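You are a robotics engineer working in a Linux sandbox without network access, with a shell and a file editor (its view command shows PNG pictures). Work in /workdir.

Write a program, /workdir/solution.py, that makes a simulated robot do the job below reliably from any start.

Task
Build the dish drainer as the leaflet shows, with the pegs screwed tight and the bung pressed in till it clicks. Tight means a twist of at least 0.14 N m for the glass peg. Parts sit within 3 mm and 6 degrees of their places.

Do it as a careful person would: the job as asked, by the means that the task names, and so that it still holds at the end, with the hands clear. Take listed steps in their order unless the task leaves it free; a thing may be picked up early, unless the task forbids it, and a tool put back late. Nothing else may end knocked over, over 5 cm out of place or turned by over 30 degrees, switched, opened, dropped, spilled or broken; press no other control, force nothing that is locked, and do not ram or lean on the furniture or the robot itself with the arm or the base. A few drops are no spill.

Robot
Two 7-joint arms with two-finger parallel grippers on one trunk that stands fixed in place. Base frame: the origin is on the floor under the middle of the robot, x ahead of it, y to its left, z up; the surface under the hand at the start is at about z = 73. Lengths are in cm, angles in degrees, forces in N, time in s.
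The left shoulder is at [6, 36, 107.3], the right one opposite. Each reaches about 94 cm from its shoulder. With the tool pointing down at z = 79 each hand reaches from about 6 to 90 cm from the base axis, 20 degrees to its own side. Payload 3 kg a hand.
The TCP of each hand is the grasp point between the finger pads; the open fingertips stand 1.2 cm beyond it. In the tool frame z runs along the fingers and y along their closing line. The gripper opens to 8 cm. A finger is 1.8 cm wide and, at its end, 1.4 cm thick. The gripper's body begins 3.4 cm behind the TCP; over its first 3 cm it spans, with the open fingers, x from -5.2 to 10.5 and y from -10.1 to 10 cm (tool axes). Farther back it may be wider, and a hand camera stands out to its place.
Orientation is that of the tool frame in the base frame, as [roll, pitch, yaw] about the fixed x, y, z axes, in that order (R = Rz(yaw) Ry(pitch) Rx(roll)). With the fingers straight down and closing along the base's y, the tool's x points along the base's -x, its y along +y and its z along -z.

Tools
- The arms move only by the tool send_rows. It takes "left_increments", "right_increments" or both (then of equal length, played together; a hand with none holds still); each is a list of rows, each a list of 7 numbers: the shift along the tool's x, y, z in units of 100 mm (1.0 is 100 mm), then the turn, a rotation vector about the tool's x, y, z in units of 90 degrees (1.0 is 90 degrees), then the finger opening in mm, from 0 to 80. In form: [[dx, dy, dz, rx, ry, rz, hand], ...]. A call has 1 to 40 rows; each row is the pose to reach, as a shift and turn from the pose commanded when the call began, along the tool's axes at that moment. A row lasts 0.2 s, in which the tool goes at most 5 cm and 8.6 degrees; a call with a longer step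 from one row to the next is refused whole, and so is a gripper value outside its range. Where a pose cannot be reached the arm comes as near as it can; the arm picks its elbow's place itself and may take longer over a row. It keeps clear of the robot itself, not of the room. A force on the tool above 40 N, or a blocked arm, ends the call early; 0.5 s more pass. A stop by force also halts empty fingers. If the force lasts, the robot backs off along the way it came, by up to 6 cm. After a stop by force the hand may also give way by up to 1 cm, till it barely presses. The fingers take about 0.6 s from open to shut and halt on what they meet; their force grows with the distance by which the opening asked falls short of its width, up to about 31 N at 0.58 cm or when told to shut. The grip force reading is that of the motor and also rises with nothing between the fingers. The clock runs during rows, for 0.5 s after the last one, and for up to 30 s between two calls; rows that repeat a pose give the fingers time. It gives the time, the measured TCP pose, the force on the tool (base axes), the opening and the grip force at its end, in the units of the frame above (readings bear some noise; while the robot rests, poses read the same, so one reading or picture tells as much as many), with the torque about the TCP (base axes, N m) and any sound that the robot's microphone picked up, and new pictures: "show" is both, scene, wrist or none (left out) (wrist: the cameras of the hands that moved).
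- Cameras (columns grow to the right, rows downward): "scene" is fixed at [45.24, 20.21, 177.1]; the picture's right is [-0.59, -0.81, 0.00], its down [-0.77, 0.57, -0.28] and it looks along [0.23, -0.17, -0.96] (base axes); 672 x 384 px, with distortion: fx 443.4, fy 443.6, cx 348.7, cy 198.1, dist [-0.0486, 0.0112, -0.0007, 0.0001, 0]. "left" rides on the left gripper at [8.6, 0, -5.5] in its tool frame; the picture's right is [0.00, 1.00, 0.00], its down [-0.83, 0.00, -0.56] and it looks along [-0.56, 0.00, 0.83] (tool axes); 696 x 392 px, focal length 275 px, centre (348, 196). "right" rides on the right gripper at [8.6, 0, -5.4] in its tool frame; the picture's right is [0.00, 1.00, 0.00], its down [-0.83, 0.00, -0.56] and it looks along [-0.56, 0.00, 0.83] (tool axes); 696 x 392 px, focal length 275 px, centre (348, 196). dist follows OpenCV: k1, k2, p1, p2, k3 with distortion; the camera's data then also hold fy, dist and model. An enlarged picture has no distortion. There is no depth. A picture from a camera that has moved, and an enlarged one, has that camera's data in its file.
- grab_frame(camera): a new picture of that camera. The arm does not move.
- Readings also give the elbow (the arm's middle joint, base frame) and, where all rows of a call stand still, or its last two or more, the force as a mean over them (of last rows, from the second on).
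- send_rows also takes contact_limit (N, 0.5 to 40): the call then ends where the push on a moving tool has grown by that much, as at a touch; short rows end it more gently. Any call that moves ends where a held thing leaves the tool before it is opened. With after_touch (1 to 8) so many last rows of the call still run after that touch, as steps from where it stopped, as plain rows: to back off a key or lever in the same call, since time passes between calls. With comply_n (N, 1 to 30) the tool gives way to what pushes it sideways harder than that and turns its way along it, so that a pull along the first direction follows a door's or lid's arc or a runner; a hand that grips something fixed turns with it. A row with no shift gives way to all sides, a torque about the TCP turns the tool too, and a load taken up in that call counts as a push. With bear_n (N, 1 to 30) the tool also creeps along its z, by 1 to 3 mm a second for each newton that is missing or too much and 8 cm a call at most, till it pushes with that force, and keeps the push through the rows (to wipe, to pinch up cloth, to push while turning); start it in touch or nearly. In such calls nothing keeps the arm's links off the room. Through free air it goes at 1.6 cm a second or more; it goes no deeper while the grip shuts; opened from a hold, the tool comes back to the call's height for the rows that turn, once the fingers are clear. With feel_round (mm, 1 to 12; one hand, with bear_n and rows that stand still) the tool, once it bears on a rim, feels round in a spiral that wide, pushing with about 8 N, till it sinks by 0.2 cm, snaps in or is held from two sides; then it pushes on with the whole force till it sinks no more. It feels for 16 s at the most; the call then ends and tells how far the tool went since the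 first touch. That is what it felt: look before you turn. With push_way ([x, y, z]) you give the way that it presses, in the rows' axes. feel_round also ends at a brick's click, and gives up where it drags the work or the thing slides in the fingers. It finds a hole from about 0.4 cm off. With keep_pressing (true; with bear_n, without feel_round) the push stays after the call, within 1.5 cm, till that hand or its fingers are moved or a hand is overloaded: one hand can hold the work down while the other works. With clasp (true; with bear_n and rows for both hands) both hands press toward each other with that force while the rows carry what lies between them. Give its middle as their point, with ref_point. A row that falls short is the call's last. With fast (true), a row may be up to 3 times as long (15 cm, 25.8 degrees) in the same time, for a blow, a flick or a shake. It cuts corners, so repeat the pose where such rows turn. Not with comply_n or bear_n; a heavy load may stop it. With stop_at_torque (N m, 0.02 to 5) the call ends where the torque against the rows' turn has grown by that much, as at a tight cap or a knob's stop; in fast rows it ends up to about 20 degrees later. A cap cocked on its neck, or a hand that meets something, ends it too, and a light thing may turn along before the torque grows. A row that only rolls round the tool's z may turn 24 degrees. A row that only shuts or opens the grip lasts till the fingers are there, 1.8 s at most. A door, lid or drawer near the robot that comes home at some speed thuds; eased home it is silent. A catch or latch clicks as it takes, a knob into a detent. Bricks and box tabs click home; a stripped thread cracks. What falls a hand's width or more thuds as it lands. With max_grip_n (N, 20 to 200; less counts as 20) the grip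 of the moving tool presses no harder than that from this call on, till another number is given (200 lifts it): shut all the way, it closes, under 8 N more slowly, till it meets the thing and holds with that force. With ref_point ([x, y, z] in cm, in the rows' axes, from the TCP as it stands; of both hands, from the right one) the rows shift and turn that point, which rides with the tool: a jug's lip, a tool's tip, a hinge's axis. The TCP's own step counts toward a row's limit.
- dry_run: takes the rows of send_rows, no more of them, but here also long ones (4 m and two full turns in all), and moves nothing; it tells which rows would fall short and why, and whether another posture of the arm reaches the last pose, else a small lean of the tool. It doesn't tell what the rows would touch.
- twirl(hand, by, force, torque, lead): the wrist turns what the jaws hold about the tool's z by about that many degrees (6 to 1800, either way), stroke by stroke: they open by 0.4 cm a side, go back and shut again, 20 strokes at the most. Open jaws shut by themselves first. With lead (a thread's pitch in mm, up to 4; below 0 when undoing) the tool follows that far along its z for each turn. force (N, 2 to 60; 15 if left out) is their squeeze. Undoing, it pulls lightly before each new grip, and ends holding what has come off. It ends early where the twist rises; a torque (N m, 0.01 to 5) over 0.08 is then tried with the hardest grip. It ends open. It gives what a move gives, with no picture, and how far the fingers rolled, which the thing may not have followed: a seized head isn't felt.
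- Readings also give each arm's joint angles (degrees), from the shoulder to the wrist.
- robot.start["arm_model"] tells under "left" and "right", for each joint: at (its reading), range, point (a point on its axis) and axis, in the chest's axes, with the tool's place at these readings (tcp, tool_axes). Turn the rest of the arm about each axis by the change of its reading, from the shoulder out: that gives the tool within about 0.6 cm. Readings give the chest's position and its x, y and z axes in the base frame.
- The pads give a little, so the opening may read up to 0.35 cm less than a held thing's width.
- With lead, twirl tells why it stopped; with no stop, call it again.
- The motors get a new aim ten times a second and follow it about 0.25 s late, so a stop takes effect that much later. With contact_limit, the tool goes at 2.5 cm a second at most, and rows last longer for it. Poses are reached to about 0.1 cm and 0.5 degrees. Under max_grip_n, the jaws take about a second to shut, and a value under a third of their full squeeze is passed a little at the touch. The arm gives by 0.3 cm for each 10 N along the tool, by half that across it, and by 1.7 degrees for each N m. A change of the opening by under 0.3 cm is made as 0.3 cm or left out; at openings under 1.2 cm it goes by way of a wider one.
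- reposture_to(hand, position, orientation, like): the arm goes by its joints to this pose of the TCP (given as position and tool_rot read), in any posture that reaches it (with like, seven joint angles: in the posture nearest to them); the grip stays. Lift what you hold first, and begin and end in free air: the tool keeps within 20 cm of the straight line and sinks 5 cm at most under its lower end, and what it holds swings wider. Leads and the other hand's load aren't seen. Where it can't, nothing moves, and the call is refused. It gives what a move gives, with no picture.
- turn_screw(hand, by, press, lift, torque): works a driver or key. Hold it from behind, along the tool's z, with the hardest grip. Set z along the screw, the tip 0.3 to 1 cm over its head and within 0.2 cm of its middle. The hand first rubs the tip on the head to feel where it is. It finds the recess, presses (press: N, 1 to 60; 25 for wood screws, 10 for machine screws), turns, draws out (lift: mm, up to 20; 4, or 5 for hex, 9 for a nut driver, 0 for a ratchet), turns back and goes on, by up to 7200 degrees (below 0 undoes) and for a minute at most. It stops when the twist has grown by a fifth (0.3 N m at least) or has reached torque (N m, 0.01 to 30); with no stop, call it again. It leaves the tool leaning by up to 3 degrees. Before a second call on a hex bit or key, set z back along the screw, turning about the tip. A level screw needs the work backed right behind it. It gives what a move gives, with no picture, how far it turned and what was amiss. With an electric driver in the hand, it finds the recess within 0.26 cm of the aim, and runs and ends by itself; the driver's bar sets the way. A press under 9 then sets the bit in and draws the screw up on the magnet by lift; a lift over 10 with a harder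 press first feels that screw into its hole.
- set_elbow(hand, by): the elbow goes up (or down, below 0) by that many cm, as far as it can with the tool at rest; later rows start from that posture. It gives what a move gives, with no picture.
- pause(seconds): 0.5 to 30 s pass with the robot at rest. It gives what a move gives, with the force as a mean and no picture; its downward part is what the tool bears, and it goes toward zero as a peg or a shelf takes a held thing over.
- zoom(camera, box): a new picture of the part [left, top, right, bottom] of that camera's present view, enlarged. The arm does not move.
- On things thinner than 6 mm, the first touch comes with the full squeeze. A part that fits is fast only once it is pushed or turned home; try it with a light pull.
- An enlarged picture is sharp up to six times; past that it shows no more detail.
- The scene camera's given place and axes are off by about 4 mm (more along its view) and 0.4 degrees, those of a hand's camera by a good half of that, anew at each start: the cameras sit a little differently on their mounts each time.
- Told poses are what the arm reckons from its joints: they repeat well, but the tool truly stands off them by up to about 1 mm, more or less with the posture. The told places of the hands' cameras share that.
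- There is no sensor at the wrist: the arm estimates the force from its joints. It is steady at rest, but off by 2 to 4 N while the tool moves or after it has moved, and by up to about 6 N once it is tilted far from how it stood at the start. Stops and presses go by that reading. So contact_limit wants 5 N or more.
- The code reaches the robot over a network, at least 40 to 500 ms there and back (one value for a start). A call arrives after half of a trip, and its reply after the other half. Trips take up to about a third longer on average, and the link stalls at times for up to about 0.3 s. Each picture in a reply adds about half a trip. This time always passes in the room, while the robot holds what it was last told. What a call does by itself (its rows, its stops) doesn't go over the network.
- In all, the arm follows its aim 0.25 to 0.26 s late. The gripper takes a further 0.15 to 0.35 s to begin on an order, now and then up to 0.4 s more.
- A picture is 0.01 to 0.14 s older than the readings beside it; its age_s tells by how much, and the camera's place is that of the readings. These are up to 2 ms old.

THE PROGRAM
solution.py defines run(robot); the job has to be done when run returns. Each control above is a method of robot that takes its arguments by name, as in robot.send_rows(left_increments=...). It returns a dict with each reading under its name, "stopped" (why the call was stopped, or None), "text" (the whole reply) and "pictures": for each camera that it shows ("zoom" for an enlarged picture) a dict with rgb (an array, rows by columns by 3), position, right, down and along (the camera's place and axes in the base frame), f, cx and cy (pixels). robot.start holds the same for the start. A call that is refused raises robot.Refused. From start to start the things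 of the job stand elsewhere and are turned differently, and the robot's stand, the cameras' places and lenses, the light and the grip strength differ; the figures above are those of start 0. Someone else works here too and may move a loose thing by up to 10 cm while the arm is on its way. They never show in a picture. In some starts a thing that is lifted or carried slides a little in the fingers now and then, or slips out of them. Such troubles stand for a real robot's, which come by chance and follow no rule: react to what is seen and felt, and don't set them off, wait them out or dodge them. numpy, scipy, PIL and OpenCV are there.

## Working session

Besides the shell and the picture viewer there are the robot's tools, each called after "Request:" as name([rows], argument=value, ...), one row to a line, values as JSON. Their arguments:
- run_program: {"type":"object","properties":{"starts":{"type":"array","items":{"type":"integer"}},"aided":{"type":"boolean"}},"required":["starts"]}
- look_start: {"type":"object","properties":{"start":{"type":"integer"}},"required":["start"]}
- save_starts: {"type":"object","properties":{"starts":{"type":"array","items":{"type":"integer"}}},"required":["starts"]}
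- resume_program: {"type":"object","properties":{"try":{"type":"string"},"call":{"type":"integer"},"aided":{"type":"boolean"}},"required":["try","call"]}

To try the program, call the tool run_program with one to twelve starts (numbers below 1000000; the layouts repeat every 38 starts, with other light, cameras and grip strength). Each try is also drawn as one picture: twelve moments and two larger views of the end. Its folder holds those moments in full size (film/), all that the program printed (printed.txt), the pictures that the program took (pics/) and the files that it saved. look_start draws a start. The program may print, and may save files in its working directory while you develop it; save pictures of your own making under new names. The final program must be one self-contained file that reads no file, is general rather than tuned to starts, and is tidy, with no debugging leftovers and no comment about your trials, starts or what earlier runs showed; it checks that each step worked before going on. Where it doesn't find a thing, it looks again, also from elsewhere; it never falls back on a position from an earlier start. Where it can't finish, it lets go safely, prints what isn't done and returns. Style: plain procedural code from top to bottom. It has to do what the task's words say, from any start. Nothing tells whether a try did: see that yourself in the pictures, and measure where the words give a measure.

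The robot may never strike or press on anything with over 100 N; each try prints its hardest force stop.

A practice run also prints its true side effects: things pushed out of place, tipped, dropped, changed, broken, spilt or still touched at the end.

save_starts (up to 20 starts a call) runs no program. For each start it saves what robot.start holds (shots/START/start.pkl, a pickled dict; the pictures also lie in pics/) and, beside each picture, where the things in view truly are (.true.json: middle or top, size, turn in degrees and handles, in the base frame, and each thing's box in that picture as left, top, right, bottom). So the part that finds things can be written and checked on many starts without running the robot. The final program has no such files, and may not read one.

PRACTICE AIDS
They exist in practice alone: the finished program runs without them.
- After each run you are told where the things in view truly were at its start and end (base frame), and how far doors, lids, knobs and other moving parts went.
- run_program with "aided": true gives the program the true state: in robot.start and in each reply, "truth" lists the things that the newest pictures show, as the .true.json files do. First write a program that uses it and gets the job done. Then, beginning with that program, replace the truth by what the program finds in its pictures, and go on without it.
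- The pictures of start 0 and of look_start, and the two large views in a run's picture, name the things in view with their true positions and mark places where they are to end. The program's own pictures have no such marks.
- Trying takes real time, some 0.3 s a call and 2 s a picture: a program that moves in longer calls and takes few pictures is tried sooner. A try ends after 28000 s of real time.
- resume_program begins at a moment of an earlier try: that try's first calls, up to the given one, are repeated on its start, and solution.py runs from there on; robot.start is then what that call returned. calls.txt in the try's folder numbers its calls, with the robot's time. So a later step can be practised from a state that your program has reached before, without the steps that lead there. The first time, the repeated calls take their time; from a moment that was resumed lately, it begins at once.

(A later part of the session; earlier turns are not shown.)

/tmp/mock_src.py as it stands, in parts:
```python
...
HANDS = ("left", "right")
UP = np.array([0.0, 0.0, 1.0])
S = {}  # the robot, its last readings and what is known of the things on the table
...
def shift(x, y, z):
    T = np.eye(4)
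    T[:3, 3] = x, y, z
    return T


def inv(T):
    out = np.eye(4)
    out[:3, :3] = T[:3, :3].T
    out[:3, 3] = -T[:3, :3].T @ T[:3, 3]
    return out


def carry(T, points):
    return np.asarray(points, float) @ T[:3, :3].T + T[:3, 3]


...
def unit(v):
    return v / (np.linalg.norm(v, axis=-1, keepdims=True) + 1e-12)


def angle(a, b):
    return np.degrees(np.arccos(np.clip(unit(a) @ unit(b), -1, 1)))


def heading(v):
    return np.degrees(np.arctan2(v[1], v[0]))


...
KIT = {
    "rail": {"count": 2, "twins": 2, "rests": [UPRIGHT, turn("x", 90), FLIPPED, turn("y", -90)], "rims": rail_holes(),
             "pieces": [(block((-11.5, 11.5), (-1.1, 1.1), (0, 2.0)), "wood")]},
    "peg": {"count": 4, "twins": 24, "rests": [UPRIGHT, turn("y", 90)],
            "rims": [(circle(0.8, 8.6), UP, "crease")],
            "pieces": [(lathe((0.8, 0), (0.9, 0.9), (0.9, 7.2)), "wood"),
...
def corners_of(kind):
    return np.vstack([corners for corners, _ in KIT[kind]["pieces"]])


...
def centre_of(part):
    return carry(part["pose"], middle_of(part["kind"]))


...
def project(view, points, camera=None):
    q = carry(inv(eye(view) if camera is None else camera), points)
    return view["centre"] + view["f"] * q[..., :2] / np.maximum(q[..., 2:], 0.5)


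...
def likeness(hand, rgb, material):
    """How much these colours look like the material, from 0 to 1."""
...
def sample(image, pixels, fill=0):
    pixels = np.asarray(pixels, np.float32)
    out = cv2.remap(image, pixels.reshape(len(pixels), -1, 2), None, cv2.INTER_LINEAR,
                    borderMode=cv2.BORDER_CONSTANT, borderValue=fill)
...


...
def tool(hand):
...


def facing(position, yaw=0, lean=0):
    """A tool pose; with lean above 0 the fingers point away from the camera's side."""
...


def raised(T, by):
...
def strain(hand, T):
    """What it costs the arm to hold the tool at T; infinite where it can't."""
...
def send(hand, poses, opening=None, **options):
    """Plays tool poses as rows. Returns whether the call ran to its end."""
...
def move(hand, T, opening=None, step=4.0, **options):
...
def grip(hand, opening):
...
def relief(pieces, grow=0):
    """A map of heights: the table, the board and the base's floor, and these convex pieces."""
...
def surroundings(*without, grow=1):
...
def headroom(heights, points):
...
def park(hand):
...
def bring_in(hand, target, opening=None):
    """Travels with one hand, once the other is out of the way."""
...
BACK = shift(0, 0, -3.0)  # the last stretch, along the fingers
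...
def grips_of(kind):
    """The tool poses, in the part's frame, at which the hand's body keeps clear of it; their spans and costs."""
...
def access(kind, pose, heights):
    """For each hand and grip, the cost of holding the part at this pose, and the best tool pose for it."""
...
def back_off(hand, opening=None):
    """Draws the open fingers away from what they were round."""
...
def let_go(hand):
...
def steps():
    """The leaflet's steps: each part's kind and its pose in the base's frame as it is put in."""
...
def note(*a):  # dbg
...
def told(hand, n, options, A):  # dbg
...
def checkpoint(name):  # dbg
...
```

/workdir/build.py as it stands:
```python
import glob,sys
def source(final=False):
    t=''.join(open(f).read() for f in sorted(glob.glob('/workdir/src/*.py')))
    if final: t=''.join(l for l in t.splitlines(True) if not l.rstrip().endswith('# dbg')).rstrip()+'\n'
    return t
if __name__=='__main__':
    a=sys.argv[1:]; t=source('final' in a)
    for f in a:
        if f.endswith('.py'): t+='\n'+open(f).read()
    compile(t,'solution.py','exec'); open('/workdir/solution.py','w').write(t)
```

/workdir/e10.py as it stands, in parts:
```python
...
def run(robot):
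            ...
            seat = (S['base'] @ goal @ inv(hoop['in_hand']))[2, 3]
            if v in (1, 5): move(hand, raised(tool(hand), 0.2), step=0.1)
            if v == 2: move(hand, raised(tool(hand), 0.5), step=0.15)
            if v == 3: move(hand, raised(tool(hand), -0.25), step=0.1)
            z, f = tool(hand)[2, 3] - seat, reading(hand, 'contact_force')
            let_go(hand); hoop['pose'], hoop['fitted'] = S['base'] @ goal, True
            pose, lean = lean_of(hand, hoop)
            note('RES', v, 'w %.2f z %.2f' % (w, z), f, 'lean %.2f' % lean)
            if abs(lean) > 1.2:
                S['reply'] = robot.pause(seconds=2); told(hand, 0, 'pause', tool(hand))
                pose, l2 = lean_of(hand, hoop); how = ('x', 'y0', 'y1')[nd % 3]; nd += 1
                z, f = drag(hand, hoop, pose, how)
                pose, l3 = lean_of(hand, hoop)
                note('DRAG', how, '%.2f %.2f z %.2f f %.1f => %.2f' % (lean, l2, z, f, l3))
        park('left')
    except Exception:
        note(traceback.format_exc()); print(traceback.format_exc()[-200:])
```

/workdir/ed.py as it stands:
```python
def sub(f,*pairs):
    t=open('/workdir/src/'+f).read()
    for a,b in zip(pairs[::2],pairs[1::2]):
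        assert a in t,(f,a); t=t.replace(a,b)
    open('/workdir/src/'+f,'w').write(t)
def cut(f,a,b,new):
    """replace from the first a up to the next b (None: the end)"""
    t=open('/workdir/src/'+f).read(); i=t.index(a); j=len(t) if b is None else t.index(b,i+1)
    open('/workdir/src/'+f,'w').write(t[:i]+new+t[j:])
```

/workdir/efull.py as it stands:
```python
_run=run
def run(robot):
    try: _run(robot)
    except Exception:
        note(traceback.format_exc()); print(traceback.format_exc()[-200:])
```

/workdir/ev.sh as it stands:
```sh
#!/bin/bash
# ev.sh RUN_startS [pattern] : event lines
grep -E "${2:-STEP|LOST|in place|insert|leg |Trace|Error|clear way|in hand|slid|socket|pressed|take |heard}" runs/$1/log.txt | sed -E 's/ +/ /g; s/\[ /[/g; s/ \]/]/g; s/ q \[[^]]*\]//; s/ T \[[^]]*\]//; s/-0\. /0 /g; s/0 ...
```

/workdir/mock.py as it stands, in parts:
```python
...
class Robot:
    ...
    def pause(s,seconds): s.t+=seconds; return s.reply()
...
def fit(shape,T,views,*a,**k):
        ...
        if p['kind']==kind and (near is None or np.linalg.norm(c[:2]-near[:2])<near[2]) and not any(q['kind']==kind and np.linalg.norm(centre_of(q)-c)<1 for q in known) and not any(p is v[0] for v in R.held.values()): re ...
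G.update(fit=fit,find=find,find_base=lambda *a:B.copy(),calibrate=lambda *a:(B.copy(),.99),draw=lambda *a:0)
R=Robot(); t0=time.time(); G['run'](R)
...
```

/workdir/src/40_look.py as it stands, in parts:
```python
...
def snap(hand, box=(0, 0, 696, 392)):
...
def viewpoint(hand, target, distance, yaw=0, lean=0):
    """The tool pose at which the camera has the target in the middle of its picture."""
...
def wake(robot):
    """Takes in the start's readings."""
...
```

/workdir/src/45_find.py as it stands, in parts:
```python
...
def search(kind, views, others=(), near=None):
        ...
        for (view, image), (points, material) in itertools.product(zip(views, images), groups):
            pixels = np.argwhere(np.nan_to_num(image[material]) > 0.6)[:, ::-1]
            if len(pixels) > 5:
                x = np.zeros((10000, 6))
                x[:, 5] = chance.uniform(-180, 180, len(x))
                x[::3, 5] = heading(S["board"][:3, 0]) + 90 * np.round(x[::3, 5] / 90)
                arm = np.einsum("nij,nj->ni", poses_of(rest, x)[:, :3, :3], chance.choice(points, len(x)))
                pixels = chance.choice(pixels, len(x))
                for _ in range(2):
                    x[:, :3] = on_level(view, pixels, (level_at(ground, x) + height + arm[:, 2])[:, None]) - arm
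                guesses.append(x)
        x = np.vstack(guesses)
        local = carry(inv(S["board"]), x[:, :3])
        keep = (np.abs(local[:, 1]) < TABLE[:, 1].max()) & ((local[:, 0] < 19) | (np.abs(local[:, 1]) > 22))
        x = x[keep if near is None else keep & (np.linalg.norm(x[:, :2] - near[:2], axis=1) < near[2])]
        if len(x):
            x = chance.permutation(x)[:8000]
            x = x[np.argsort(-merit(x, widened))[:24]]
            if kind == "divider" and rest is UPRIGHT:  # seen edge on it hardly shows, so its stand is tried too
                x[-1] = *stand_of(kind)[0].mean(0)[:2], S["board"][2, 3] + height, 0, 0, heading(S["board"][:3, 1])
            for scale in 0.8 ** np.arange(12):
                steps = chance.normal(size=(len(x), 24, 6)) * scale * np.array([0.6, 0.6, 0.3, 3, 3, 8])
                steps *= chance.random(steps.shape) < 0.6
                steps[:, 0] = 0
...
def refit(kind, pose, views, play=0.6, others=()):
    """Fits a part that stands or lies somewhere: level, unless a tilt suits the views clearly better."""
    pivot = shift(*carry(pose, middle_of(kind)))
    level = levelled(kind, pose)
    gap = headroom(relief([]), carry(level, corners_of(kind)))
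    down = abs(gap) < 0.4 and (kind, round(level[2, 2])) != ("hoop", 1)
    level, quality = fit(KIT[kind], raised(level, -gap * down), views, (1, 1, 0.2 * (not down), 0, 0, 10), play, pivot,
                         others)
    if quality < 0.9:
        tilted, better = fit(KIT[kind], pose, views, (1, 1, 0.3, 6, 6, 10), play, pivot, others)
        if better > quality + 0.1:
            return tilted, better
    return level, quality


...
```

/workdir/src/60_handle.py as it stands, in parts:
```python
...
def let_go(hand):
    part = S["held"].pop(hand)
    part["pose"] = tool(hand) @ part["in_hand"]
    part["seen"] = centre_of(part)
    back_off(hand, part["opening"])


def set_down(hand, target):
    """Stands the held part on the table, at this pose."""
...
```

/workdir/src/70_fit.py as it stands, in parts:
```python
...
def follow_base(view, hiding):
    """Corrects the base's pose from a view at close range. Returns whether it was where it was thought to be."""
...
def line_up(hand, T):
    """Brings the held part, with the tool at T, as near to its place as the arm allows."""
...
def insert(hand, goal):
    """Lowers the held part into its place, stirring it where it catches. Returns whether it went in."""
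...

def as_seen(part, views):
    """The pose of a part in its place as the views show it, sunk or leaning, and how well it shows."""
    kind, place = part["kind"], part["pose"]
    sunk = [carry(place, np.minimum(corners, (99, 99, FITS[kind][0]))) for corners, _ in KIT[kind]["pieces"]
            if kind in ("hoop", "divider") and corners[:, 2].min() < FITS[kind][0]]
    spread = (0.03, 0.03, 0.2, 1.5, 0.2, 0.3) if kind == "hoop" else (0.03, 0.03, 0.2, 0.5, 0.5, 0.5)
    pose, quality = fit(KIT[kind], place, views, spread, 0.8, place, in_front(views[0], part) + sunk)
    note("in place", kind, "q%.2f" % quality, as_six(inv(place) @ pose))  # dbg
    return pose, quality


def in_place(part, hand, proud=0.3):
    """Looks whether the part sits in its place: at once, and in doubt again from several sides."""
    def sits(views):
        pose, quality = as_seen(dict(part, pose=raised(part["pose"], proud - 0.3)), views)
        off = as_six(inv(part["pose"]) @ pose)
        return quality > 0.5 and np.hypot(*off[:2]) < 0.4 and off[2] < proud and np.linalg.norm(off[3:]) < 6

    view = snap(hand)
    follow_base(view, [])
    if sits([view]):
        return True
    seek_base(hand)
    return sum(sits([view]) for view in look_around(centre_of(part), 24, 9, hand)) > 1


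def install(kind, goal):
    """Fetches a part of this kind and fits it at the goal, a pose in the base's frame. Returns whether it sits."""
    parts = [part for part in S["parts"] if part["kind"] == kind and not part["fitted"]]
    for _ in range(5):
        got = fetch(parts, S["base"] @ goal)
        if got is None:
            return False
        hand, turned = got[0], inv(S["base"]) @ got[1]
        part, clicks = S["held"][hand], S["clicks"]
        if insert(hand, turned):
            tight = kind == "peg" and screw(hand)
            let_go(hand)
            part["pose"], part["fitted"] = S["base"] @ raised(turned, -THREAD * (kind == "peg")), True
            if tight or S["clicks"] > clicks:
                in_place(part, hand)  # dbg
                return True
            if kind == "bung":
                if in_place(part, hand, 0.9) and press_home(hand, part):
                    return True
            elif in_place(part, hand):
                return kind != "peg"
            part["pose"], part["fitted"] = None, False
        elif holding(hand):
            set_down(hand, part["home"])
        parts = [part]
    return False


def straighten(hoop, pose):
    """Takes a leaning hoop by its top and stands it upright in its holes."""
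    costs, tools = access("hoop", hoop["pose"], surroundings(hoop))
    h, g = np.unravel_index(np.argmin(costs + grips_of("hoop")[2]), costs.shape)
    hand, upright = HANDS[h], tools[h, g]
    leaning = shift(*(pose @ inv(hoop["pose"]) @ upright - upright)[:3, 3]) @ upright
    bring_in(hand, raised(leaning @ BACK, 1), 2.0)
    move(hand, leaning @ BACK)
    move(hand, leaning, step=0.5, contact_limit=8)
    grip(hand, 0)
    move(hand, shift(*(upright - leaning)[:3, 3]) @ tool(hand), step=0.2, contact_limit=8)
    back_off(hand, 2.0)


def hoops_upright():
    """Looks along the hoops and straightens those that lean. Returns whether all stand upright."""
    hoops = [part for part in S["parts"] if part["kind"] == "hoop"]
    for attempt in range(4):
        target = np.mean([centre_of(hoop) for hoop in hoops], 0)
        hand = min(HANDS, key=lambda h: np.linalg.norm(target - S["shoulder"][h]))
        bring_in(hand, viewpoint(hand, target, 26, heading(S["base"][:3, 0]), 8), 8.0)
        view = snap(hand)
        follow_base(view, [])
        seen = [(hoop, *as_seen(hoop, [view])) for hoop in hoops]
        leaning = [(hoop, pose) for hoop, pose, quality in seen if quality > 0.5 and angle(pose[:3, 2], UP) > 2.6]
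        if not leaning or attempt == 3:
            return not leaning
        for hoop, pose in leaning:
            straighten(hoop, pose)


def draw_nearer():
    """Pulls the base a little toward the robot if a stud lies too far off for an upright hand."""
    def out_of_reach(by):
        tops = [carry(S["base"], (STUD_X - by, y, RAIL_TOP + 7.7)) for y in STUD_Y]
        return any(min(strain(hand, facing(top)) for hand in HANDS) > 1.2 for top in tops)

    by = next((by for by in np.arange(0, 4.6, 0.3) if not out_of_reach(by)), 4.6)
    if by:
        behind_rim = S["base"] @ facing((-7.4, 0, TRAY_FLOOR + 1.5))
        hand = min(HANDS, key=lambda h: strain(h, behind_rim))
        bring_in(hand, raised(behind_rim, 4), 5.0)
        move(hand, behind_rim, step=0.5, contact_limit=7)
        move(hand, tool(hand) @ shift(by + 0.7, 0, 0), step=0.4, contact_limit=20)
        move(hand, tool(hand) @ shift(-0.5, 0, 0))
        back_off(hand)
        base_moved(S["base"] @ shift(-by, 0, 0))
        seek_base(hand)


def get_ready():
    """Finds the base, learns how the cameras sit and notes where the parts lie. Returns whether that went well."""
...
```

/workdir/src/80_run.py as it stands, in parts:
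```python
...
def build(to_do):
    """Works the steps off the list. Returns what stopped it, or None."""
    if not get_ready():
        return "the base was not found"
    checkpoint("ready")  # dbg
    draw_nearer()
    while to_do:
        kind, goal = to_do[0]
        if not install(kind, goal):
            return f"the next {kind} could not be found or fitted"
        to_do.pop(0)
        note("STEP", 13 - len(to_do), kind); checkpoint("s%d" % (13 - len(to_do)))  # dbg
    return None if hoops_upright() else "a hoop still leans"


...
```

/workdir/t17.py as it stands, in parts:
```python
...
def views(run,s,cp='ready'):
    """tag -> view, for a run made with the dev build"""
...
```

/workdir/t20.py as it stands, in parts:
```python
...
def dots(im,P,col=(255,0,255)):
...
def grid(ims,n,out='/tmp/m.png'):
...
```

```bash
cd /workdir; cat > /tmp/p.py <<'EOF'
from ed import *
sub('45_find.py','''    gap = headroom(relief([]), carry(level, corners_of(kind)))
    down = abs(gap) < 0.4 and (kind, round(level[2, 2])) != ("hoop", 1)
    level, quality = fit(KIT[kind], raised(level, -gap * down), views, (1, 1, 0.2 * (not down), 0, 0, 10), play, pivot,
                         others)
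''','''    for _ in range(2):
        gap = headroom(relief([]), carry(level, corners_of(kind)))
        down = abs(gap) < 0.4 and (kind, round(level[2, 2])) != ("hoop", 1)
        spread = (1, 1, 0.2 * (not down), 0, 0, 10)
        level, quality = fit(KIT[kind], raised(level, -gap * down), views, spread, play, pivot, others)
        if down:
            break
''')
EOF
python3 /tmp/p.py
cat > e11.py <<'EOF'
def lean_of(hand, hoop):
    view = snap(hand); pose, q = as_seen(hoop, [view])
    return pose, np.degrees(np.arcsin(pose[1, 2]))
def wait(hand, t):
    S['reply'] = S['robot'].pause(seconds=t); told(hand, 0, 'pause', tool(hand))
def fix(hand, hoop, pose, how):
    up = facing(carry(hoop['pose'], (0, 0, 8.23 + 0.5)), heading(S['base'][:3, 0]))
    off = (pose @ inv(hoop['pose']) @ up - up)[:3, 3] * (1, 1, 0); way = -unit(off)
    leaning = shift(*off) @ up
    move(hand, raised(leaning, 1.6), 1.25); line_up(hand, raised(leaning, 1.6)); move(hand, leaning, step=0.3, contact_limit=6)
    z = tool(hand)[2, 3] - up[2, 3]
    if how == 'cage':
        grip(hand, 0.8); move(hand, up, step=0.1); grip(hand, 1.6)
    else:
        move(hand, shift(*0.2 * way) @ up, step=0.1); move(hand, up, step=0.1)
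    back_off(hand); grip(hand, 2.0)
    return z
def run(robot):
    try:
        wake(robot); get_ready(); checkpoint('ready'); draw_nearer()
        st = steps()
        for kind, goal in st[:2]: note('STEP', kind, install(kind, goal))
        goal = st[8][1]; note('STEP', install('hoop', goal)); checkpoint('h')
        hoop = [p for p in S['parts'] if p['kind'] == 'hoop' and p['fitted']][0]; hand = 'left'
        goal = inv(S['base']) @ hoop['pose']
        pose, lean = lean_of(hand, hoop); rng = np.random.default_rng(int(S['base'][0, 3] * 1000)); nd = int(rng.integers(2))
        for v in np.concatenate([rng.permutation(5) for _ in range(6)]):
            up = facing(carry(hoop['pose'], (0, 0, 8.23 + 0.3)), heading(S['base'][:3, 0]))
            leaning = shift(*(pose @ inv(hoop['pose']) @ up - up)[:3, 3] * (1, 1, 0)) @ up
            move(hand, leaning @ BACK, 2.0); move(hand, leaning, step=0.5, contact_limit=8)
            w = grip(hand, 0)
            if w < 0.3: note('MISSED'); back_off(hand, 2.0); break
            move(hand, raised(up, 0.3), step=0.3); move(hand, raised(up, 3), step=0.8)
            hoop.update(in_hand=inv(up) @ hoop['pose'], width=0.57, opening=2.0, fitted=False); S['held'][hand] = hoop
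            if not insert(hand, goal): note('NOT IN'); break
            ws = []
            for o in ((0.8,), (0.95,), (1.25, 0.8), (), ())[v]:
                ws.append(grip(hand, o)); wait(hand, 0.5)
            let_go(hand); hoop['pose'], hoop['fitted'] = S['base'] @ goal, True
            pose, lean = lean_of(hand, hoop)
            note('RES', min(v, 3), 'w %.2f z %.2f' % (w, (ws or [0])[-1]), 'lean %.2f' % lean)
            if abs(lean) > 1.2:
                how = ('cage', 'side')[nd % 2]; nd += 1
                z = fix(hand, hoop, pose, how)
                pose, l3 = lean_of(hand, hoop)
                note('DRAG', how, '%.2f z %.2f => %.2f' % (lean, z, l3))
        park('left')
    except Exception:
        note(traceback.format_exc()); print(traceback.format_exc()[-200:])
EOF
sed 's/abs(lean) > 1.2/abs(lean) > -1/' e11.py > /tmp/e10m.py; python3 mock.py 0 /tmp/e10m.py; grep -E "RES|DRAG|Trace|MISS|NOT|STEP|Error" /tmp/mock/log.txt | head -12; python3 build.py e11.py
```

```text
sim 149 s, calls 116, cpu 6 s strained rows: 0
63.5 #54 STEP rail True
87.8 #69 STEP rail True
112.4 #87 STEP True
130.9 #102 RES 3 w 0.57 z 0.00 lean 0.00
139.5 #110 DRAG side 0.00 z 0.00 => 0.00
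143.7 #113 MISSED
```

Request:
run_program(starts=[0,1,5,6,11,16])

```text
start 0: the program ran to its end; ended at 906 s after 649 calls; force stops 0; side effects: none; picture: runs/015_start0/film.png
truly, at the start (base frame, cm): beech rail middle [72.5, -22.7, 75.0], turned 0.0 degrees; beech rail middle [80.1, -30.2, 75.0], turned 5.0 degrees; plate hoop middle [79.5, 32.9, 78.8], turned -90.0 degrees; plate hoop middle [79.5, 29.7, 78.8], turned -90.0 degrees; plate hoop middle [79.5, 26.5, 78.8], turned -90.0 degrees; plate hoop middle [79.5, 23.3, 78.8], turned -90.0 degrees; plate hoop middle [79.5, 20.1, 78.8], turned -90.0 degrees; cutlery holder middle [61.3, 32.1, 78.5], turned -29.0 degrees; cutlery divider middle [64.2, 21.3, 79.2], turned -90.0 degrees; glass peg middle [61.0, -35.0, 78.3], turned 90.0 degrees; glass peg middle [66.8, -35.0, 78.3], turned 90.0 degrees; glass peg middle [72.6, -35.0, 78.3], turned 90.0 degrees; glass peg middle [78.4, -35.0, 78.3], turned 90.0 degrees; drain bung middle [75.4, -38.7, 75.1], turned 101.0 degrees; drainer base middle [71.5, -1.5, 76.2], turned -90.0 degrees; grey parts board middle [72.5, -1.5, 74.8], turned -90.0 degrees
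truly, at the end (base frame, cm): beech rail middle [65.8, 2.6, 76.6], turned 90.0 degrees; beech rail middle [76.8, 2.6, 76.6], turned -90.0 degrees; plate hoop middle [71.2, 2.6, 80.6], turned -90.0 degrees; plate hoop middle [79.5, 29.7, 78.8], turned -90.0 degrees; plate hoop middle [79.5, 26.5, 78.8], turned -90.0 degrees; plate hoop middle [79.5, 23.3, 78.8], turned -90.0 degrees; plate hoop middle [79.5, 20.1, 78.8], turned -90.0 degrees; cutlery holder middle [61.3, 32.1, 78.5], turned -29.0 degrees; cutlery divider middle [64.1, 21.3, 79.2], turned -90.0 degrees; glass peg middle [61.0, -35.0, 78.3], turned 90.0 degrees; glass peg middle [66.8, -35.0, 78.3], turned 90.0 degrees; glass peg middle [72.6, -35.0, 78.3], turned 90.0 degrees; glass peg middle [78.4, -35.0, 78.3], turned 90.0 degrees; drain bung middle [75.4, -38.7, 75.1], turned 101.0 degrees; palm brush middle [68.0, 72.5, 77.4], turned 90.0 degrees

start 1: the program ran to its end; ended at 933 s after 624 calls; force stops 0; side effects: none; picture: runs/015_start1/film.png
truly, at the start (base frame, cm): beech rail middle [72.5, -22.7, 75.0], turned 0.0 degrees; beech rail middle [77.2, -28.3, 75.0], turned -2.0 degrees; plate hoop middle [79.5, 32.9, 78.8], turned -90.0 degrees; plate hoop middle [79.5, 29.7, 78.8], turned -90.0 degrees; plate hoop middle [79.5, 26.5, 78.8], turned -90.0 degrees; plate hoop middle [79.5, 23.3, 78.8], turned -90.0 degrees; plate hoop middle [79.5, 20.1, 78.8], turned -90.0 degrees; cutlery holder middle [64.0, 34.8, 78.5], turned 124.0 degrees; cutlery divider middle [64.2, 21.3, 79.2], turned -90.0 degrees; glass peg middle [61.0, -35.0, 78.3], turned 90.0 degrees; glass peg middle [66.8, -35.0, 78.3], turned 90.0 degrees; glass peg middle [72.6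, -35.0, 78.3], turned 90.0 degrees; glass peg middle [78.4, -35.0, 78.3], turned 90.0 degrees; drain bung middle [88.5, -37.4, 74.2], turned 30.0 degrees; drainer base middle [71.5, -1.5, 76.2], turned -90.0 degrees; grey parts board middle [72.5, -1.5, 74.8], turned -90.0 degrees
truly, at the end (base frame, cm): beech rail middle [76.5, 2.1, 76.6], turned -89.0 degrees; beech rail middle [65.5, 2.0, 76.6], turned 91.0 degrees; plate hoop middle [70.9, 2.0, 80.6], turned -89.0 degrees; plate hoop middle [79.5, 29.7, 78.8], turned -90.0 degrees; plate hoop middle [79.5, 26.5, 78.8], turned -90.0 degrees; plate hoop middle [79.5, 23.3, 78.8], turned -90.0 degrees; plate hoop middle [79.5, 20.1, 78.8], turned -90.0 degrees; cutlery holder middle [64.0, 34.8, 78.5], turned 124.0 degrees; cutlery divider middle [64.1, 21.3, 79.2], turned -90.0 degrees; glass peg middle [61.0, -35.0, 78.3], turned 90.0 degrees; glass peg middle [66.8, -35.0, 78.3], turned 90.0 degrees; glass peg middle [72.6, -35.0, 78.3], turned 90.0 degrees; glass peg middle [78.4, -35.0, 78.3], turned 90.0 degrees; drain bung middle [88.5, -37.4, 74.2], turned 31.0 degrees

start 5: the program ran to its end; ended at 926 s after 678 calls; force stops 0; side effects: none; picture: runs/015_start5/film.png
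truly, at the start (base frame, cm): beech rail middle [67.5, -27.7, 75.0], turned 0.0 degrees; beech rail middle [67.5, -33.5, 75.0], turned 0.0 degrees; plate hoop middle [74.5, 27.9, 78.8], turned -90.0 degrees; plate hoop middle [74.5, 24.7, 78.8], turned -90.0 degrees; plate hoop middle [74.5, 21.5, 78.8], turned -90.0 degrees; plate hoop middle [74.5, 18.3, 78.8], turned -90.0 degrees; plate hoop middle [74.5, 15.1, 78.8], turned -90.0 degrees; cutlery holder middle [62.4, 32.8, 78.3], turned 155.0 degrees; cutlery divider middle [59.2, 16.3, 79.2], turned -90.0 degrees; glass peg middle [56.0, -40.0, 78.3], turned 90.0 degrees; glass peg middle [61.8, -40.0, 78.3], turned 90.0 degrees; glass peg middle [67.6, -40.0, 78.3], turned 90.0 degrees; glass peg middle [73.4, -40.0, 78.3], turned 90.0 degrees; drain bung middle [83.4, -39.9, 74.2], turned 109.0 degrees; bottle pump middle [55.1, 67.0, 79.6], turned 0.0 degrees; palm brush middle [63.0, 67.5, 77.4], turned 90.0 degrees
truly, at the end (base frame, cm): beech rail middle [71.9, -3.1, 76.6], turned 90.0 degrees; beech rail middle [60.9, -3.1, 76.6], turned 90.0 degrees; plate hoop middle [66.4, -3.1, 80.6], turned -90.0 degrees; plate hoop middle [74.5, 24.7, 78.8], turned -90.0 degrees; plate hoop middle [74.5, 21.5, 78.8], turned -90.0 degrees; plate hoop middle [74.5, 18.3, 78.8], turned -90.0 degrees; plate hoop middle [74.5, 15.1, 78.8], turned -90.0 degrees; cutlery holder middle [62.5, 33.0, 78.3], turned 156.0 degrees; cutlery divider middle [59.1, 16.3, 79.2], turned -90.0 degrees; glass peg middle [56.0, -40.0, 78.3], turned 90.0 degrees; glass peg middle [61.8, -40.0, 78.3], turned 90.0 degrees; glass peg middle [67.6, -40.0, 78.3], turned 90.0 degrees; glass peg middle [73.4, -40.0, 78.3], turned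 90.0 degrees; drain bung middle [83.4, -39.9, 74.2], turned 109.0 degrees; bottle pump middle [55.1, 67.0, 79.6], turned 0.0 degrees; palm brush middle [63.0, 67.5, 77.4], turned 90.0 degrees

start 6: the program ran to its end; ended at 973 s after 643 calls; force stops 0; side effects: none; picture: runs/015_start6/film.png
truly, at the start (base frame, cm): beech rail middle [67.5, -17.7, 75.0], turned 0.0 degrees; beech rail middle [67.5, -23.5, 75.0], turned 0.0 degrees; plate hoop middle [74.5, 37.9, 78.8], turned -90.0 degrees; plate hoop middle [74.5, 34.7, 78.8], turned -90.0 degrees; plate hoop middle [74.5, 31.5, 78.8], turned -90.0 degrees; plate hoop middle [74.5, 28.3, 78.8], turned -90.0 degrees; plate hoop middle [74.5, 25.1, 78.8], turned -90.0 degrees; cutlery holder middle [55.1, 36.3, 78.5], turned 63.0 degrees; cutlery divider middle [59.2, 26.3, 79.2], turned -90.0 degrees; glass peg middle [56.0, -30.0, 78.3], turned 90.0 degrees; glass peg middle [61.8, -30.0, 78.3], turned 90.0 degrees; glass peg middle [67.6, -30.0, 78.3], turned 90.0 degrees; glass peg middle [73.4, -30.0, 78.3], turned 90.0 degrees; drain bung middle [84.4, -22.6, 74.2], turned -94.0 degrees; drainer base middle [66.5, 3.5, 76.2], turned -90.0 degrees; grey parts board middle [67.5, 3.5, 74.8], turned -90.0 degrees
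truly, at the end (base frame, cm): beech rail middle [71.9, 6.9, 76.6], turned 90.0 degrees; beech rail middle [60.9, 6.8, 76.6], turned 90.0 degrees; plate hoop middle [74.5, 37.9, 78.8], turned -90.0 degrees; plate hoop middle [66.3, 6.9, 80.6], turned -90.0 degrees; plate hoop middle [74.5, 31.5, 78.8], turned -90.0 degrees; plate hoop middle [74.5, 28.3, 78.8], turned -90.0 degrees; plate hoop middle [74.5, 25.1, 78.8], turned -90.0 degrees; cutlery holder middle [55.1, 36.3, 78.5], turned 63.0 degrees; cutlery divider middle [59.1, 26.3, 79.2], turned -90.0 degrees; glass peg middle [56.0, -30.0, 78.3], turned 90.0 degrees; glass peg middle [61.8, -30.0, 78.3], turned 90.0 degrees; glass peg middle [67.6, -30.0, 78.3], turned 90.0 degrees; glass peg middle [73.4, -30.0, 78.3], turned 90.0 degrees; drain bung middle [84.4, -22.6, 74.2], turned -94.0 degrees

start 11: the program ran to its end; ended at 302 s after 181 calls; force stops 0; side effects: none; picture: runs/015_start11/film.png
truly, at the start (base frame, cm): beech rail middle [72.5, -17.7, 75.0], turned 0.0 degrees; beech rail middle [72.5, -23.5, 75.0], turned 0.0 degrees; plate hoop middle [79.5, 37.9, 78.8], turned -90.0 degrees; plate hoop middle [79.5, 34.7, 78.8], turned -90.0 degrees; plate hoop middle [79.5, 31.5, 78.8], turned -90.0 degrees; plate hoop middle [79.5, 28.3, 78.8], turned -90.0 degrees; plate hoop middle [79.5, 25.1, 78.8], turned -90.0 degrees; cutlery holder middle [55.5, 37.7, 78.1], turned -178.0 degrees; cutlery divider middle [64.2, 26.3, 79.2], turned -90.0 degrees; glass peg middle [61.0, -30.0, 78.3], turned 90.0 degrees; glass peg middle [66.8, -30.0, 78.3], turned 90.0 degrees; glass peg middle [72.6, -30.0, 78.3], turned 90.0 degrees; glass peg middle [78.4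, -30.0, 78.3], turned 90.0 degrees; drain bung middle [55.0, -32.4, 74.2], turned -89.0 degrees; drainer base middle [71.5, 3.5, 76.2], turned -90.0 degrees; grey parts board middle [72.5, 3.5, 74.8], turned -90.0 degrees
truly, at the end (base frame, cm): beech rail middle [76.9, 7.4, 76.6], turned 90.0 degrees; beech rail middle [65.9, 7.3, 76.6], turned 90.0 degrees; plate hoop middle [79.5, 37.9, 78.8], turned -90.0 degrees; plate hoop middle [71.4, 7.0, 80.6], turned -90.0 degrees; plate hoop middle [79.5, 31.5, 78.8], turned -90.0 degrees; plate hoop middle [79.5, 28.3, 78.8], turned -90.0 degrees; plate hoop middle [79.5, 25.1, 78.8], turned -90.0 degrees; cutlery holder middle [55.5, 37.7, 78.1], turned -178.0 degrees; cutlery divider middle [64.2, 26.3, 79.2], turned -90.0 degrees; glass peg middle [61.0, -30.0, 78.3], turned 90.0 degrees; glass peg middle [66.8, -30.0, 78.3], turned 90.0 degrees; glass peg middle [50.6, 11.7, 77.3], turned 132.0 degrees; glass peg middle [78.4, -30.0, 78.3], turned 90.0 degrees; bottle pump middle [60.0, 77.0, 79.6], turned 0.0 degrees; palm brush middle [68.0, 77.5, 77.4], turned 90.0 degrees
oop = [p for p in S['parts'] if p['kind'] == 'hoop' and p['fitted']][0]; hand = 'left'
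           ~~~~~~~~~~~~~~~~~~~~~~~~~~~~~~~~~~~~~~~~~~~~~~~~~~~~~~~~~~~~~~^^^
IndexError: list index out of range

start 16: the program ran to its end; ended at 972 s after 642 calls; force stops 0; side effects: none; picture: runs/015_start16/film.png
truly, at the start (base frame, cm): beech rail middle [67.5, -27.7, 75.0], turned 0.0 degrees; beech rail middle [67.5, -33.5, 75.0], turned 0.0 degrees; plate hoop middle [74.5, 27.9, 78.8], turned -90.0 degrees; plate hoop middle [74.5, 24.7, 78.8], turned -90.0 degrees; plate hoop middle [74.5, 21.5, 78.8], turned -90.0 degrees; plate hoop middle [74.5, 18.3, 78.8], turned -90.0 degrees; plate hoop middle [74.5, 15.1, 78.8], turned -90.0 degrees; cutlery holder middle [63.1, 33.0, 78.3], turned 160.0 degrees; cutlery divider middle [59.2, 16.3, 79.2], turned -90.0 degrees; glass peg middle [56.0, -40.0, 78.3], turned 90.0 degrees; glass peg middle [61.8, -40.0, 78.3], turned 90.0 degrees; glass peg middle [67.6, -40.0, 78.3], turned 90.0 degrees; glass peg middle [73.4, -40.0, 78.3], turned 90.0 degrees; drain bung middle [78.3, -43.9, 75.1], turned -95.0 degrees; drainer base middle [66.5, -6.5, 76.2], turned -90.0 degrees; grey parts board middle [67.5, -6.5, 74.8], turned -90.0 degrees
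truly, at the end (base frame, cm): beech rail middle [72.3, -2.7, 76.6], turned 90.0 degrees; beech rail middle [61.3, -2.6, 76.6], turned 90.0 degrees; plate hoop middle [66.7, -2.6, 80.6], turned -90.0 degrees; plate hoop middle [74.5, 24.7, 78.8], turned -90.0 degrees; plate hoop middle [74.5, 21.5, 78.8], turned -90.0 degrees; plate hoop middle [74.5, 18.3, 78.8], turned -90.0 degrees; plate hoop middle [74.5, 15.1, 78.8], turned -90.0 degrees; cutlery holder middle [63.1, 33.2, 78.3], turned 161.0 degrees; cutlery divider middle [59.2, 16.3, 79.2], turned -90.0 degrees; glass peg middle [56.0, -40.0, 78.3], turned 90.0 degrees; glass peg middle [61.8, -40.0, 78.3], turned 90.0 degrees; glass peg middle [67.6, -40.0, 78.3], turned 90.0 degrees; glass peg middle [73.4, -40.0, 78.3], turned 90.0 degrees; drain bung middle [78.3, -43.9, 75.1], turned -95.0 degrees
```

```bash
cd /workdir; python3 t34.py 015; ./ev.sh 015_start11 "STEP|LOST|in place|insert|leg hoop|in hand hoop|socket|take hoop|find hoop|base q" 140 | tail -24
```

```text
0 30 fell 8 z 0.76 0.2 -3.6 -0.6 -0.0 0.3 -4.2 0.4 0.4 -0.1 -0.0 0.0 0.0 -0.5 -0.2 0.4 -1.9 0.1 -4.4 0.8 -3.4 0.4 0.2 0.3 -4.2 0.5 0.3 -5.0 2.1 0.4 0.6
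1 30 fell 3 z 0.96 -0.1 0.4 0.4 -0.1 0.3 -0.3 0.1 0.3 0.1 0.2 -0.1 0.1 0.6 0.4 0.2 0.6 0.4 0.2 -4.7 0.6 0.8 0.6 -2.2 -2.6 0.1 0.2 0.1 0.2 0.2 0.4
2 30 fell 3 z 0.75 -0.1 0.3 0.3 0.0 0.2 0.3 0.4 0.4 0.2 0.4 -0.1 0.4 0.3 0.1 0.4 0.1 0.4 0.8 -3.6 -5.1 0.5 0.4 -0.0 0.0 0.2 0.0 0.2 -0.1 0.4 -3.2
3 60 fell 22 z 0.00 0.2 0.4 -5.1 -5.1 0.3 2.6 -2.4 -0.4 0.5 -3.9 -0.4 -0.4 -4.8 -5.0 0.0 -3.3 -2.6 -0.2 0.4 0.4 0.1 0.4 -4.3 0.2 -5.0 0.4 0.6 -2.1 -5.5 0.5 0.3 0.3 0.2 0.1 -4.0 -1.8 0.7 -0.0 0.6 0.4 0.4 0.5 -2.5 0.5 0.2 0.0 -0.1 -4.3 -4.5 0.4 0.2 -4.7 0.1 -0.1 -2.2 2.5 -4.9 0.3 0.1 -0.2
cage
   0 -5.08 z -0.03 => 0.34
   0 -5.06 z -0.05 => -4.97
   0 -2.39 z 0.04 => 0.07
   0 -4.25 z 0.01 => 0.06
   1 -4.75 z 0.05 => -4.93
   1 -3.32 z 0.06 => 0.18
   1 -4.35 z 0.06 => 0.42
   16 -2.13 z -0.02 => 0.31
   16 -1.85 z 0.01 => -2.03
   16 -4.37 z -0.02 => 0.56
   5 -4.69 z 0.03 => -3.81
   5 -3.43 z -0.10 => -3.71
   5 -2.48 z 0.01 => 0.25
   5 -4.17 z 0.01 => 0.26
   5 -4.29 z -0.03 => 0.73
   6 -4.47 z -0.03 => 0.73
   6 -5.02 z -0.08 => 0.48
   6 -2.16 z -0.04 => 3.15
   6 -4.89 z 0.04 => 0.47
side
   0 -3.57 z 0.00 => 0.20
   0 2.59 z -0.01 => 0.04
   0 -3.86 z 0.03 => 0.13
   1 -4.99 z -0.07 => 0.52
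   1 -2.61 z 0.04 => 0.24
   16 -5.05 z 0.05 => 0.44
   16 -5.50 z 0.00 => 0.18
   16 -4.01 z 0.05 => 0.53
   16 -1.83 z 0.02 => 0.35
   5 -3.56 z 0.04 => 0.53
   5 -5.10 z 0.05 => 0.25
   5 -2.22 z 0.04 => 0.50
   5 -2.57 z -0.07 => -0.06
   6 -4.67 z 0.04 => 0.39
   6 2.15 z -0.04 => -0.20
   6 2.47 z -0.03 => -0.01
   6 -3.16 z -0.02 => 0.19
#100 STEP rail True
#100 leg hoop left 4.2 True [79.62 34.78 82.95 0 0 0 0.09] [71.3 7.3 84.7 0 0 0 -0.01]
#103 take hoop left q0.89 [0.05 -0.07 -0.01 -0.03 -0.02 -0.19] [79.67 34.7 74.41]
#109 in hand hoop q0.99 [0.01 0.01 -0.01 0.34 -0.48 -0.02]
#109 base q0.98 [0.12 0.03 0 0 0 -0.03] [-0.11 0.32 0 0 0 0.11]
#109 socket q0.73 [0 0 0 0 0 -0.07]
#111 insert hoop short 0.04 of 1.4
#112 insert pushed short 0.04 0
#115 base q0.99 [0.03 0.03 0 0 0 -0.02] [-0.07 0.35 0.01 0 0 0.09]
#115 in place hoop q0.00 [0 0 0 0 0 -0]
#117 find base q0.58 [72.01 3.77 74.04 0 0 -0.13]
#123 in place hoop q0.42 [0 0.01 0.23 -2.26 -0.06 0.1]
#123 in place hoop q0.00 [0 0 0 0 0 -0]
#123 in place hoop q0.40 [0.02 -0.01 -0.17 1.37 0.03 0.11]
#129 find hoop 0.70
#135 find hoop 0.70
#142 find hoop 0.70
#148 find hoop 0.70
#156 find hoop 0.70
#163 find hoop 0.70
#169 find hoop 0.70
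#175 find hoop 0.70
#181 find hoop 0.70
#181 STEP False
```

```bash
cd /workdir; cat > /tmp/v.py <<'EOF'
from t20 import *
V=views('015',11); ims=[]
ns=[int(l.split()[1][1:]) for l in open('runs/015_start11/log.txt') if ' pic ' in l and 108<int(l.split()[1][1:])<124]; print(ns)
P=shift(71.4,7.35,76.2)
for n in ns:
    v=V(n); im=np.ascontiguousarray(np.clip(v['rgb']*200/S['white'][v['hand']][1],0,255).astype(np.uint8)[:,:,::-1]); 
    dots(im,project(v,carry(P,corners_of('hoop')[::12]))); ims.append(cv2.resize(im,(580,327)))
    print(n,S['white'][v['hand']],[likeness(v['hand'],sample(v['rgb'],project(v,carry(P,[[x,y,8.23] for y in (0,-.3,-.67)]))),'dark').round(2) for x in (2,)])
grid(ims,3)
EOF
cp /tmp/v.py t40.py; python3 t40.py
```

```text
[109, 115, 117, 119, 121, 123]
109 [117. 112.  99.] [array([1.  , 0.73, 0.98])]
115 [117. 112.  99.] [array([0.08, 0.96, 0.97])]
117 [117. 112.  99.] [array([0.  , 0.  , 0.97])]
119 [117. 112.  99.] [array([0.  , 0.64, 1.  ])]
121 [117. 112.  99.] [array([0.4 , 1.  , 0.93])]
123 [117. 112.  99.] [array([0.  , 0.04, 1.  ])]
```

View /tmp/m.png

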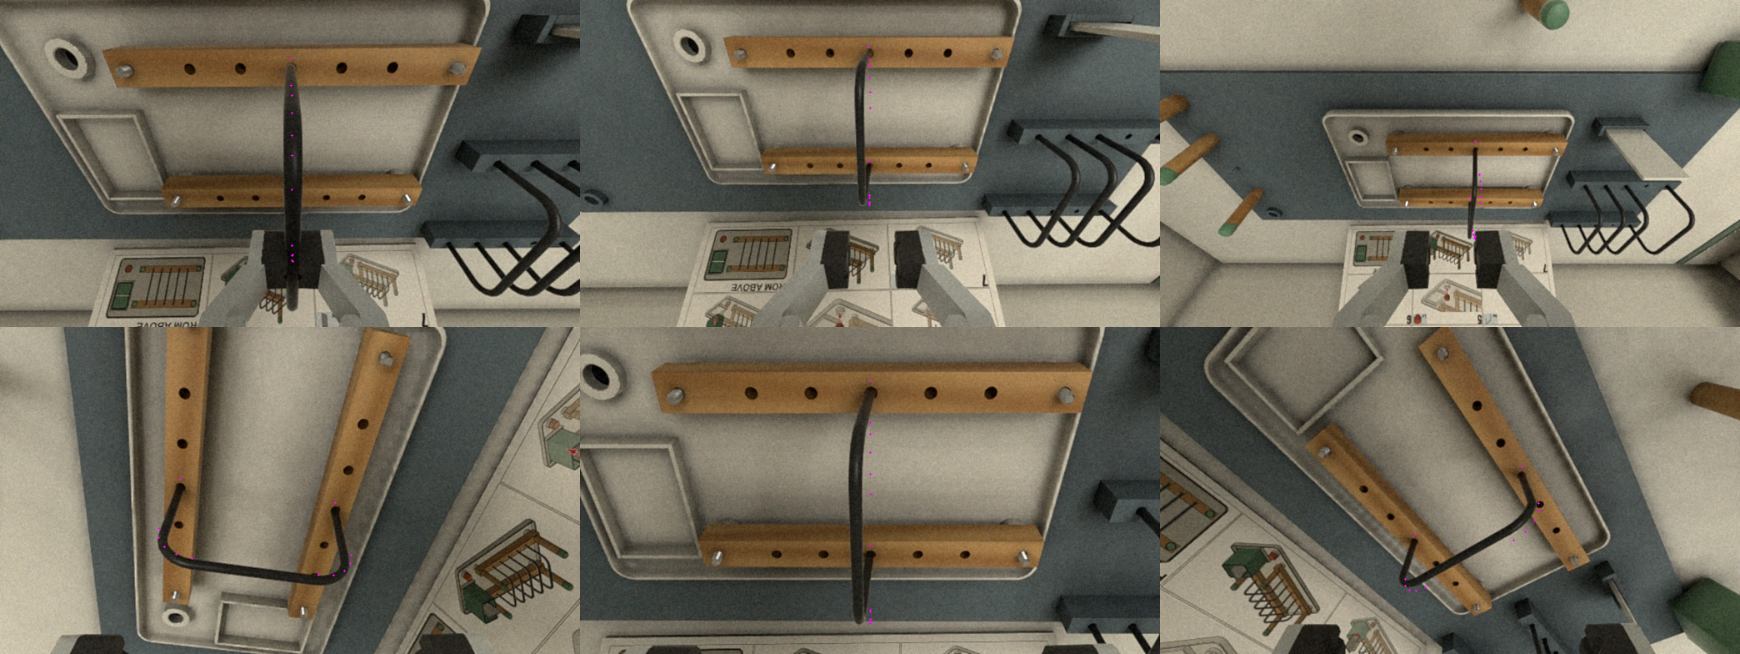

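```bash
cd /workdir; for s in 0 2 4 5 10 15; do awk '/STEP 14|STEP 13 divider/{f=1} f' runs/013_start$s/log.txt | grep "in place hoop" | head -5 | sed -E 's/.*hoop (q....) \[([^]]*)\]/\1 \2/' | awk '{printf "%s z%s r%s | ", $1,$4,$5}'; echo; done
cat > /tmp/p.py <<'EOF'
from ed import *
sub('70_fit.py','''def as_seen(part, views):
    """The pose of a part in its place as the views show it, sunk or leaning, and how well it shows."""
    kind, place = part["kind"], part["pose"]
''','''def as_seen(part, views, proud=0.0):
    """The pose of a part in its place as the views show it, sunk or leaning, and how well it shows."""
    kind, place = part["kind"], raised(part["pose"], proud)
''','''def in_place(part, hand, proud=0.3):''','''def in_place(part, hand, proud=0.0):''',
'''as_seen(dict(part, pose=raised(part["pose"], proud - 0.3)), views)''','''as_seen(part, views, proud)''',
'''off[2] < proud and''','''off[2] < proud + 0.3 and''','in_place(part, hand, 0.9)','in_place(part, hand, 0.55)')
cut('70_fit.py','def straighten(','def draw_nearer(','''def straighten(hoop, pose):
    """Sets the fingers astride a leaning hoop and slowly pushes its top till it stands upright in its holes."""
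    costs, tools = access("hoop", hoop["pose"], surroundings(hoop))
    h, g = np.unravel_index(np.argmin(costs + grips_of("hoop")[2]), costs.shape)
    hand, upright = HANDS[h], raised(tools[h, g], 0.2)
    aside = (pose @ inv(hoop["pose"]) @ upright - upright)[:3, 3] * (1, 1, 0)
    leaning = shift(*aside) @ upright
    bring_in(hand, raised(leaning, 4), 1.25)
    line_up(hand, raised(leaning, 1.6))
    if move(hand, leaning, step=0.3, contact_limit=6) or tool(hand)[2, 3] < leaning[2, 3] + 0.3:
        move(hand, shift(*-0.2 * unit(aside)) @ upright, step=0.1)
        move(hand, upright, step=0.1)
    back_off(hand)


def hoops_upright():
    """Looks along the fitted hoops and straightens those that lean. Returns whether all stand upright."""
    hoops = [part for part in S["parts"] if part["kind"] == "hoop" and part["fitted"]]
    for attempt in range(5):
        target = np.mean([centre_of(hoop) for hoop in hoops], 0)
        views = [viewpoint(hand, target, 26, heading(S["base"][:3, 0]), 8) for hand in HANDS]
        h = np.argmin([strain(hand, T) + 2 * (hand == "right") for hand, T in zip(HANDS, views)])
        bring_in(HANDS[h], views[h], 8.0)
        view = snap(HANDS[h])
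        follow_base(view, [])
        seen = [(hoop, *as_seen(hoop, [view])) for hoop in hoops]
        leaning = [(hoop, pose) for hoop, pose, quality in seen if quality > 0.5 and angle(pose[:3, 2], UP) > 1.9]
        if not leaning or attempt == 4:
            return not leaning
        for hoop, pose in leaning:
            straighten(hoop, pose)


''')
sub('60_handle.py','''    part["seen"] = centre_of(part)
    back_off(hand, part["opening"])
''','''    part["seen"] = centre_of(part)
    if part["kind"] == "hoop":  # it comes to rest between the fingers before they open wide
        send(hand, [tool(hand)] * 5, 0.95)
    back_off(hand, part["opening"])
''')
sub('80_run.py','''        to_do.pop(0)
''','''        to_do.pop(0)
        if kind == "hoop":
            hoops_upright()
''')
EOF
python3 /tmp/p.py; python3 mock.py 9 efull.py;  grep -E "Trace|Error" /tmp/mock/log.txt; grep -c STEP /tmp/mock/log.txt
```

```text
q0.98 z0.03 r-5.03 | q0.96 z0.02 r-0.13 | q1.00 z0.11 r0.01 | q0.96 z0.1 r-0.16 | q0.98 z0.15 r-4.59 | 
q1.00 z0.09 r0.08 | q0.88 z0.17 r-5.08 | q1.00 z0.12 r-0.11 | q0.98 z0.11 r0.06 | q0.93 z0.09 r-0.08 | 
q0.98 z-0.05 r0.05 | q0.91 z-0.08 r-5.25 | q1.00 z0.03 r-0.17 | q0.93 z-0.14 r-0.34 | q1.00 z0.1 r0.32 | 
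q1.00 z0.19 r-0.4 | q0.98 z0.12 r0.43 | q0.92 z0.12 r-0.31 | q1.00 z0.17 r-0.31 | q0.96 z0.18 r-5.15 | 
q0.91 z0.08 r5.12 | q1.00 z0.13 r-5.11 | q0.96 z0.1 r-4.96 | q0.94 z0.11 r4.94 | q0.91 z-0.04 r-0.16 | 
q0.88 z0.1 r5.11 | q0.98 z0.07 r0.31 | q0.90 z0.13 r-4.92 | q0.94 z0.11 r0.24 | q0.92 z0.18 r0.6 | 
Not finished: the next peg could not be found or fitted. Still to fit: peg, peg, peg, peg, hoop, hoop, hoop, hoop, hoop, bung, holder, divider.
sim 180 s, calls 130, cpu 36 s strained rows: 14
2
```

```bash
cd /workdir; sed -i "s/find_base=lambda \*a:B.copy()/find_base=lambda *a:(G['S']['base'] if G['S']['mapped'] else B).copy()/" mock.py; (python3 mock.py 9 efull.py;  grep -E "Trace|Error" /tmp/mock/log.txt; grep -c STEP /tmp/mock/log.txt; grep MOCK /tmp/mock/log.txt | head -8); python3 mock.py 3 efull.py; grep MOCK /tmp/mock/log.txt | head -8
```

```text
The dish drainer is built.
sim 668 s, calls 342, cpu 27 s strained rows: 0
14
The dish drainer is built.
sim 627 s, calls 314, cpu 46 s strained rows: 0
```

```bash
cd /workdir; python3 build.py efull.py
```

```text
(no output)
```

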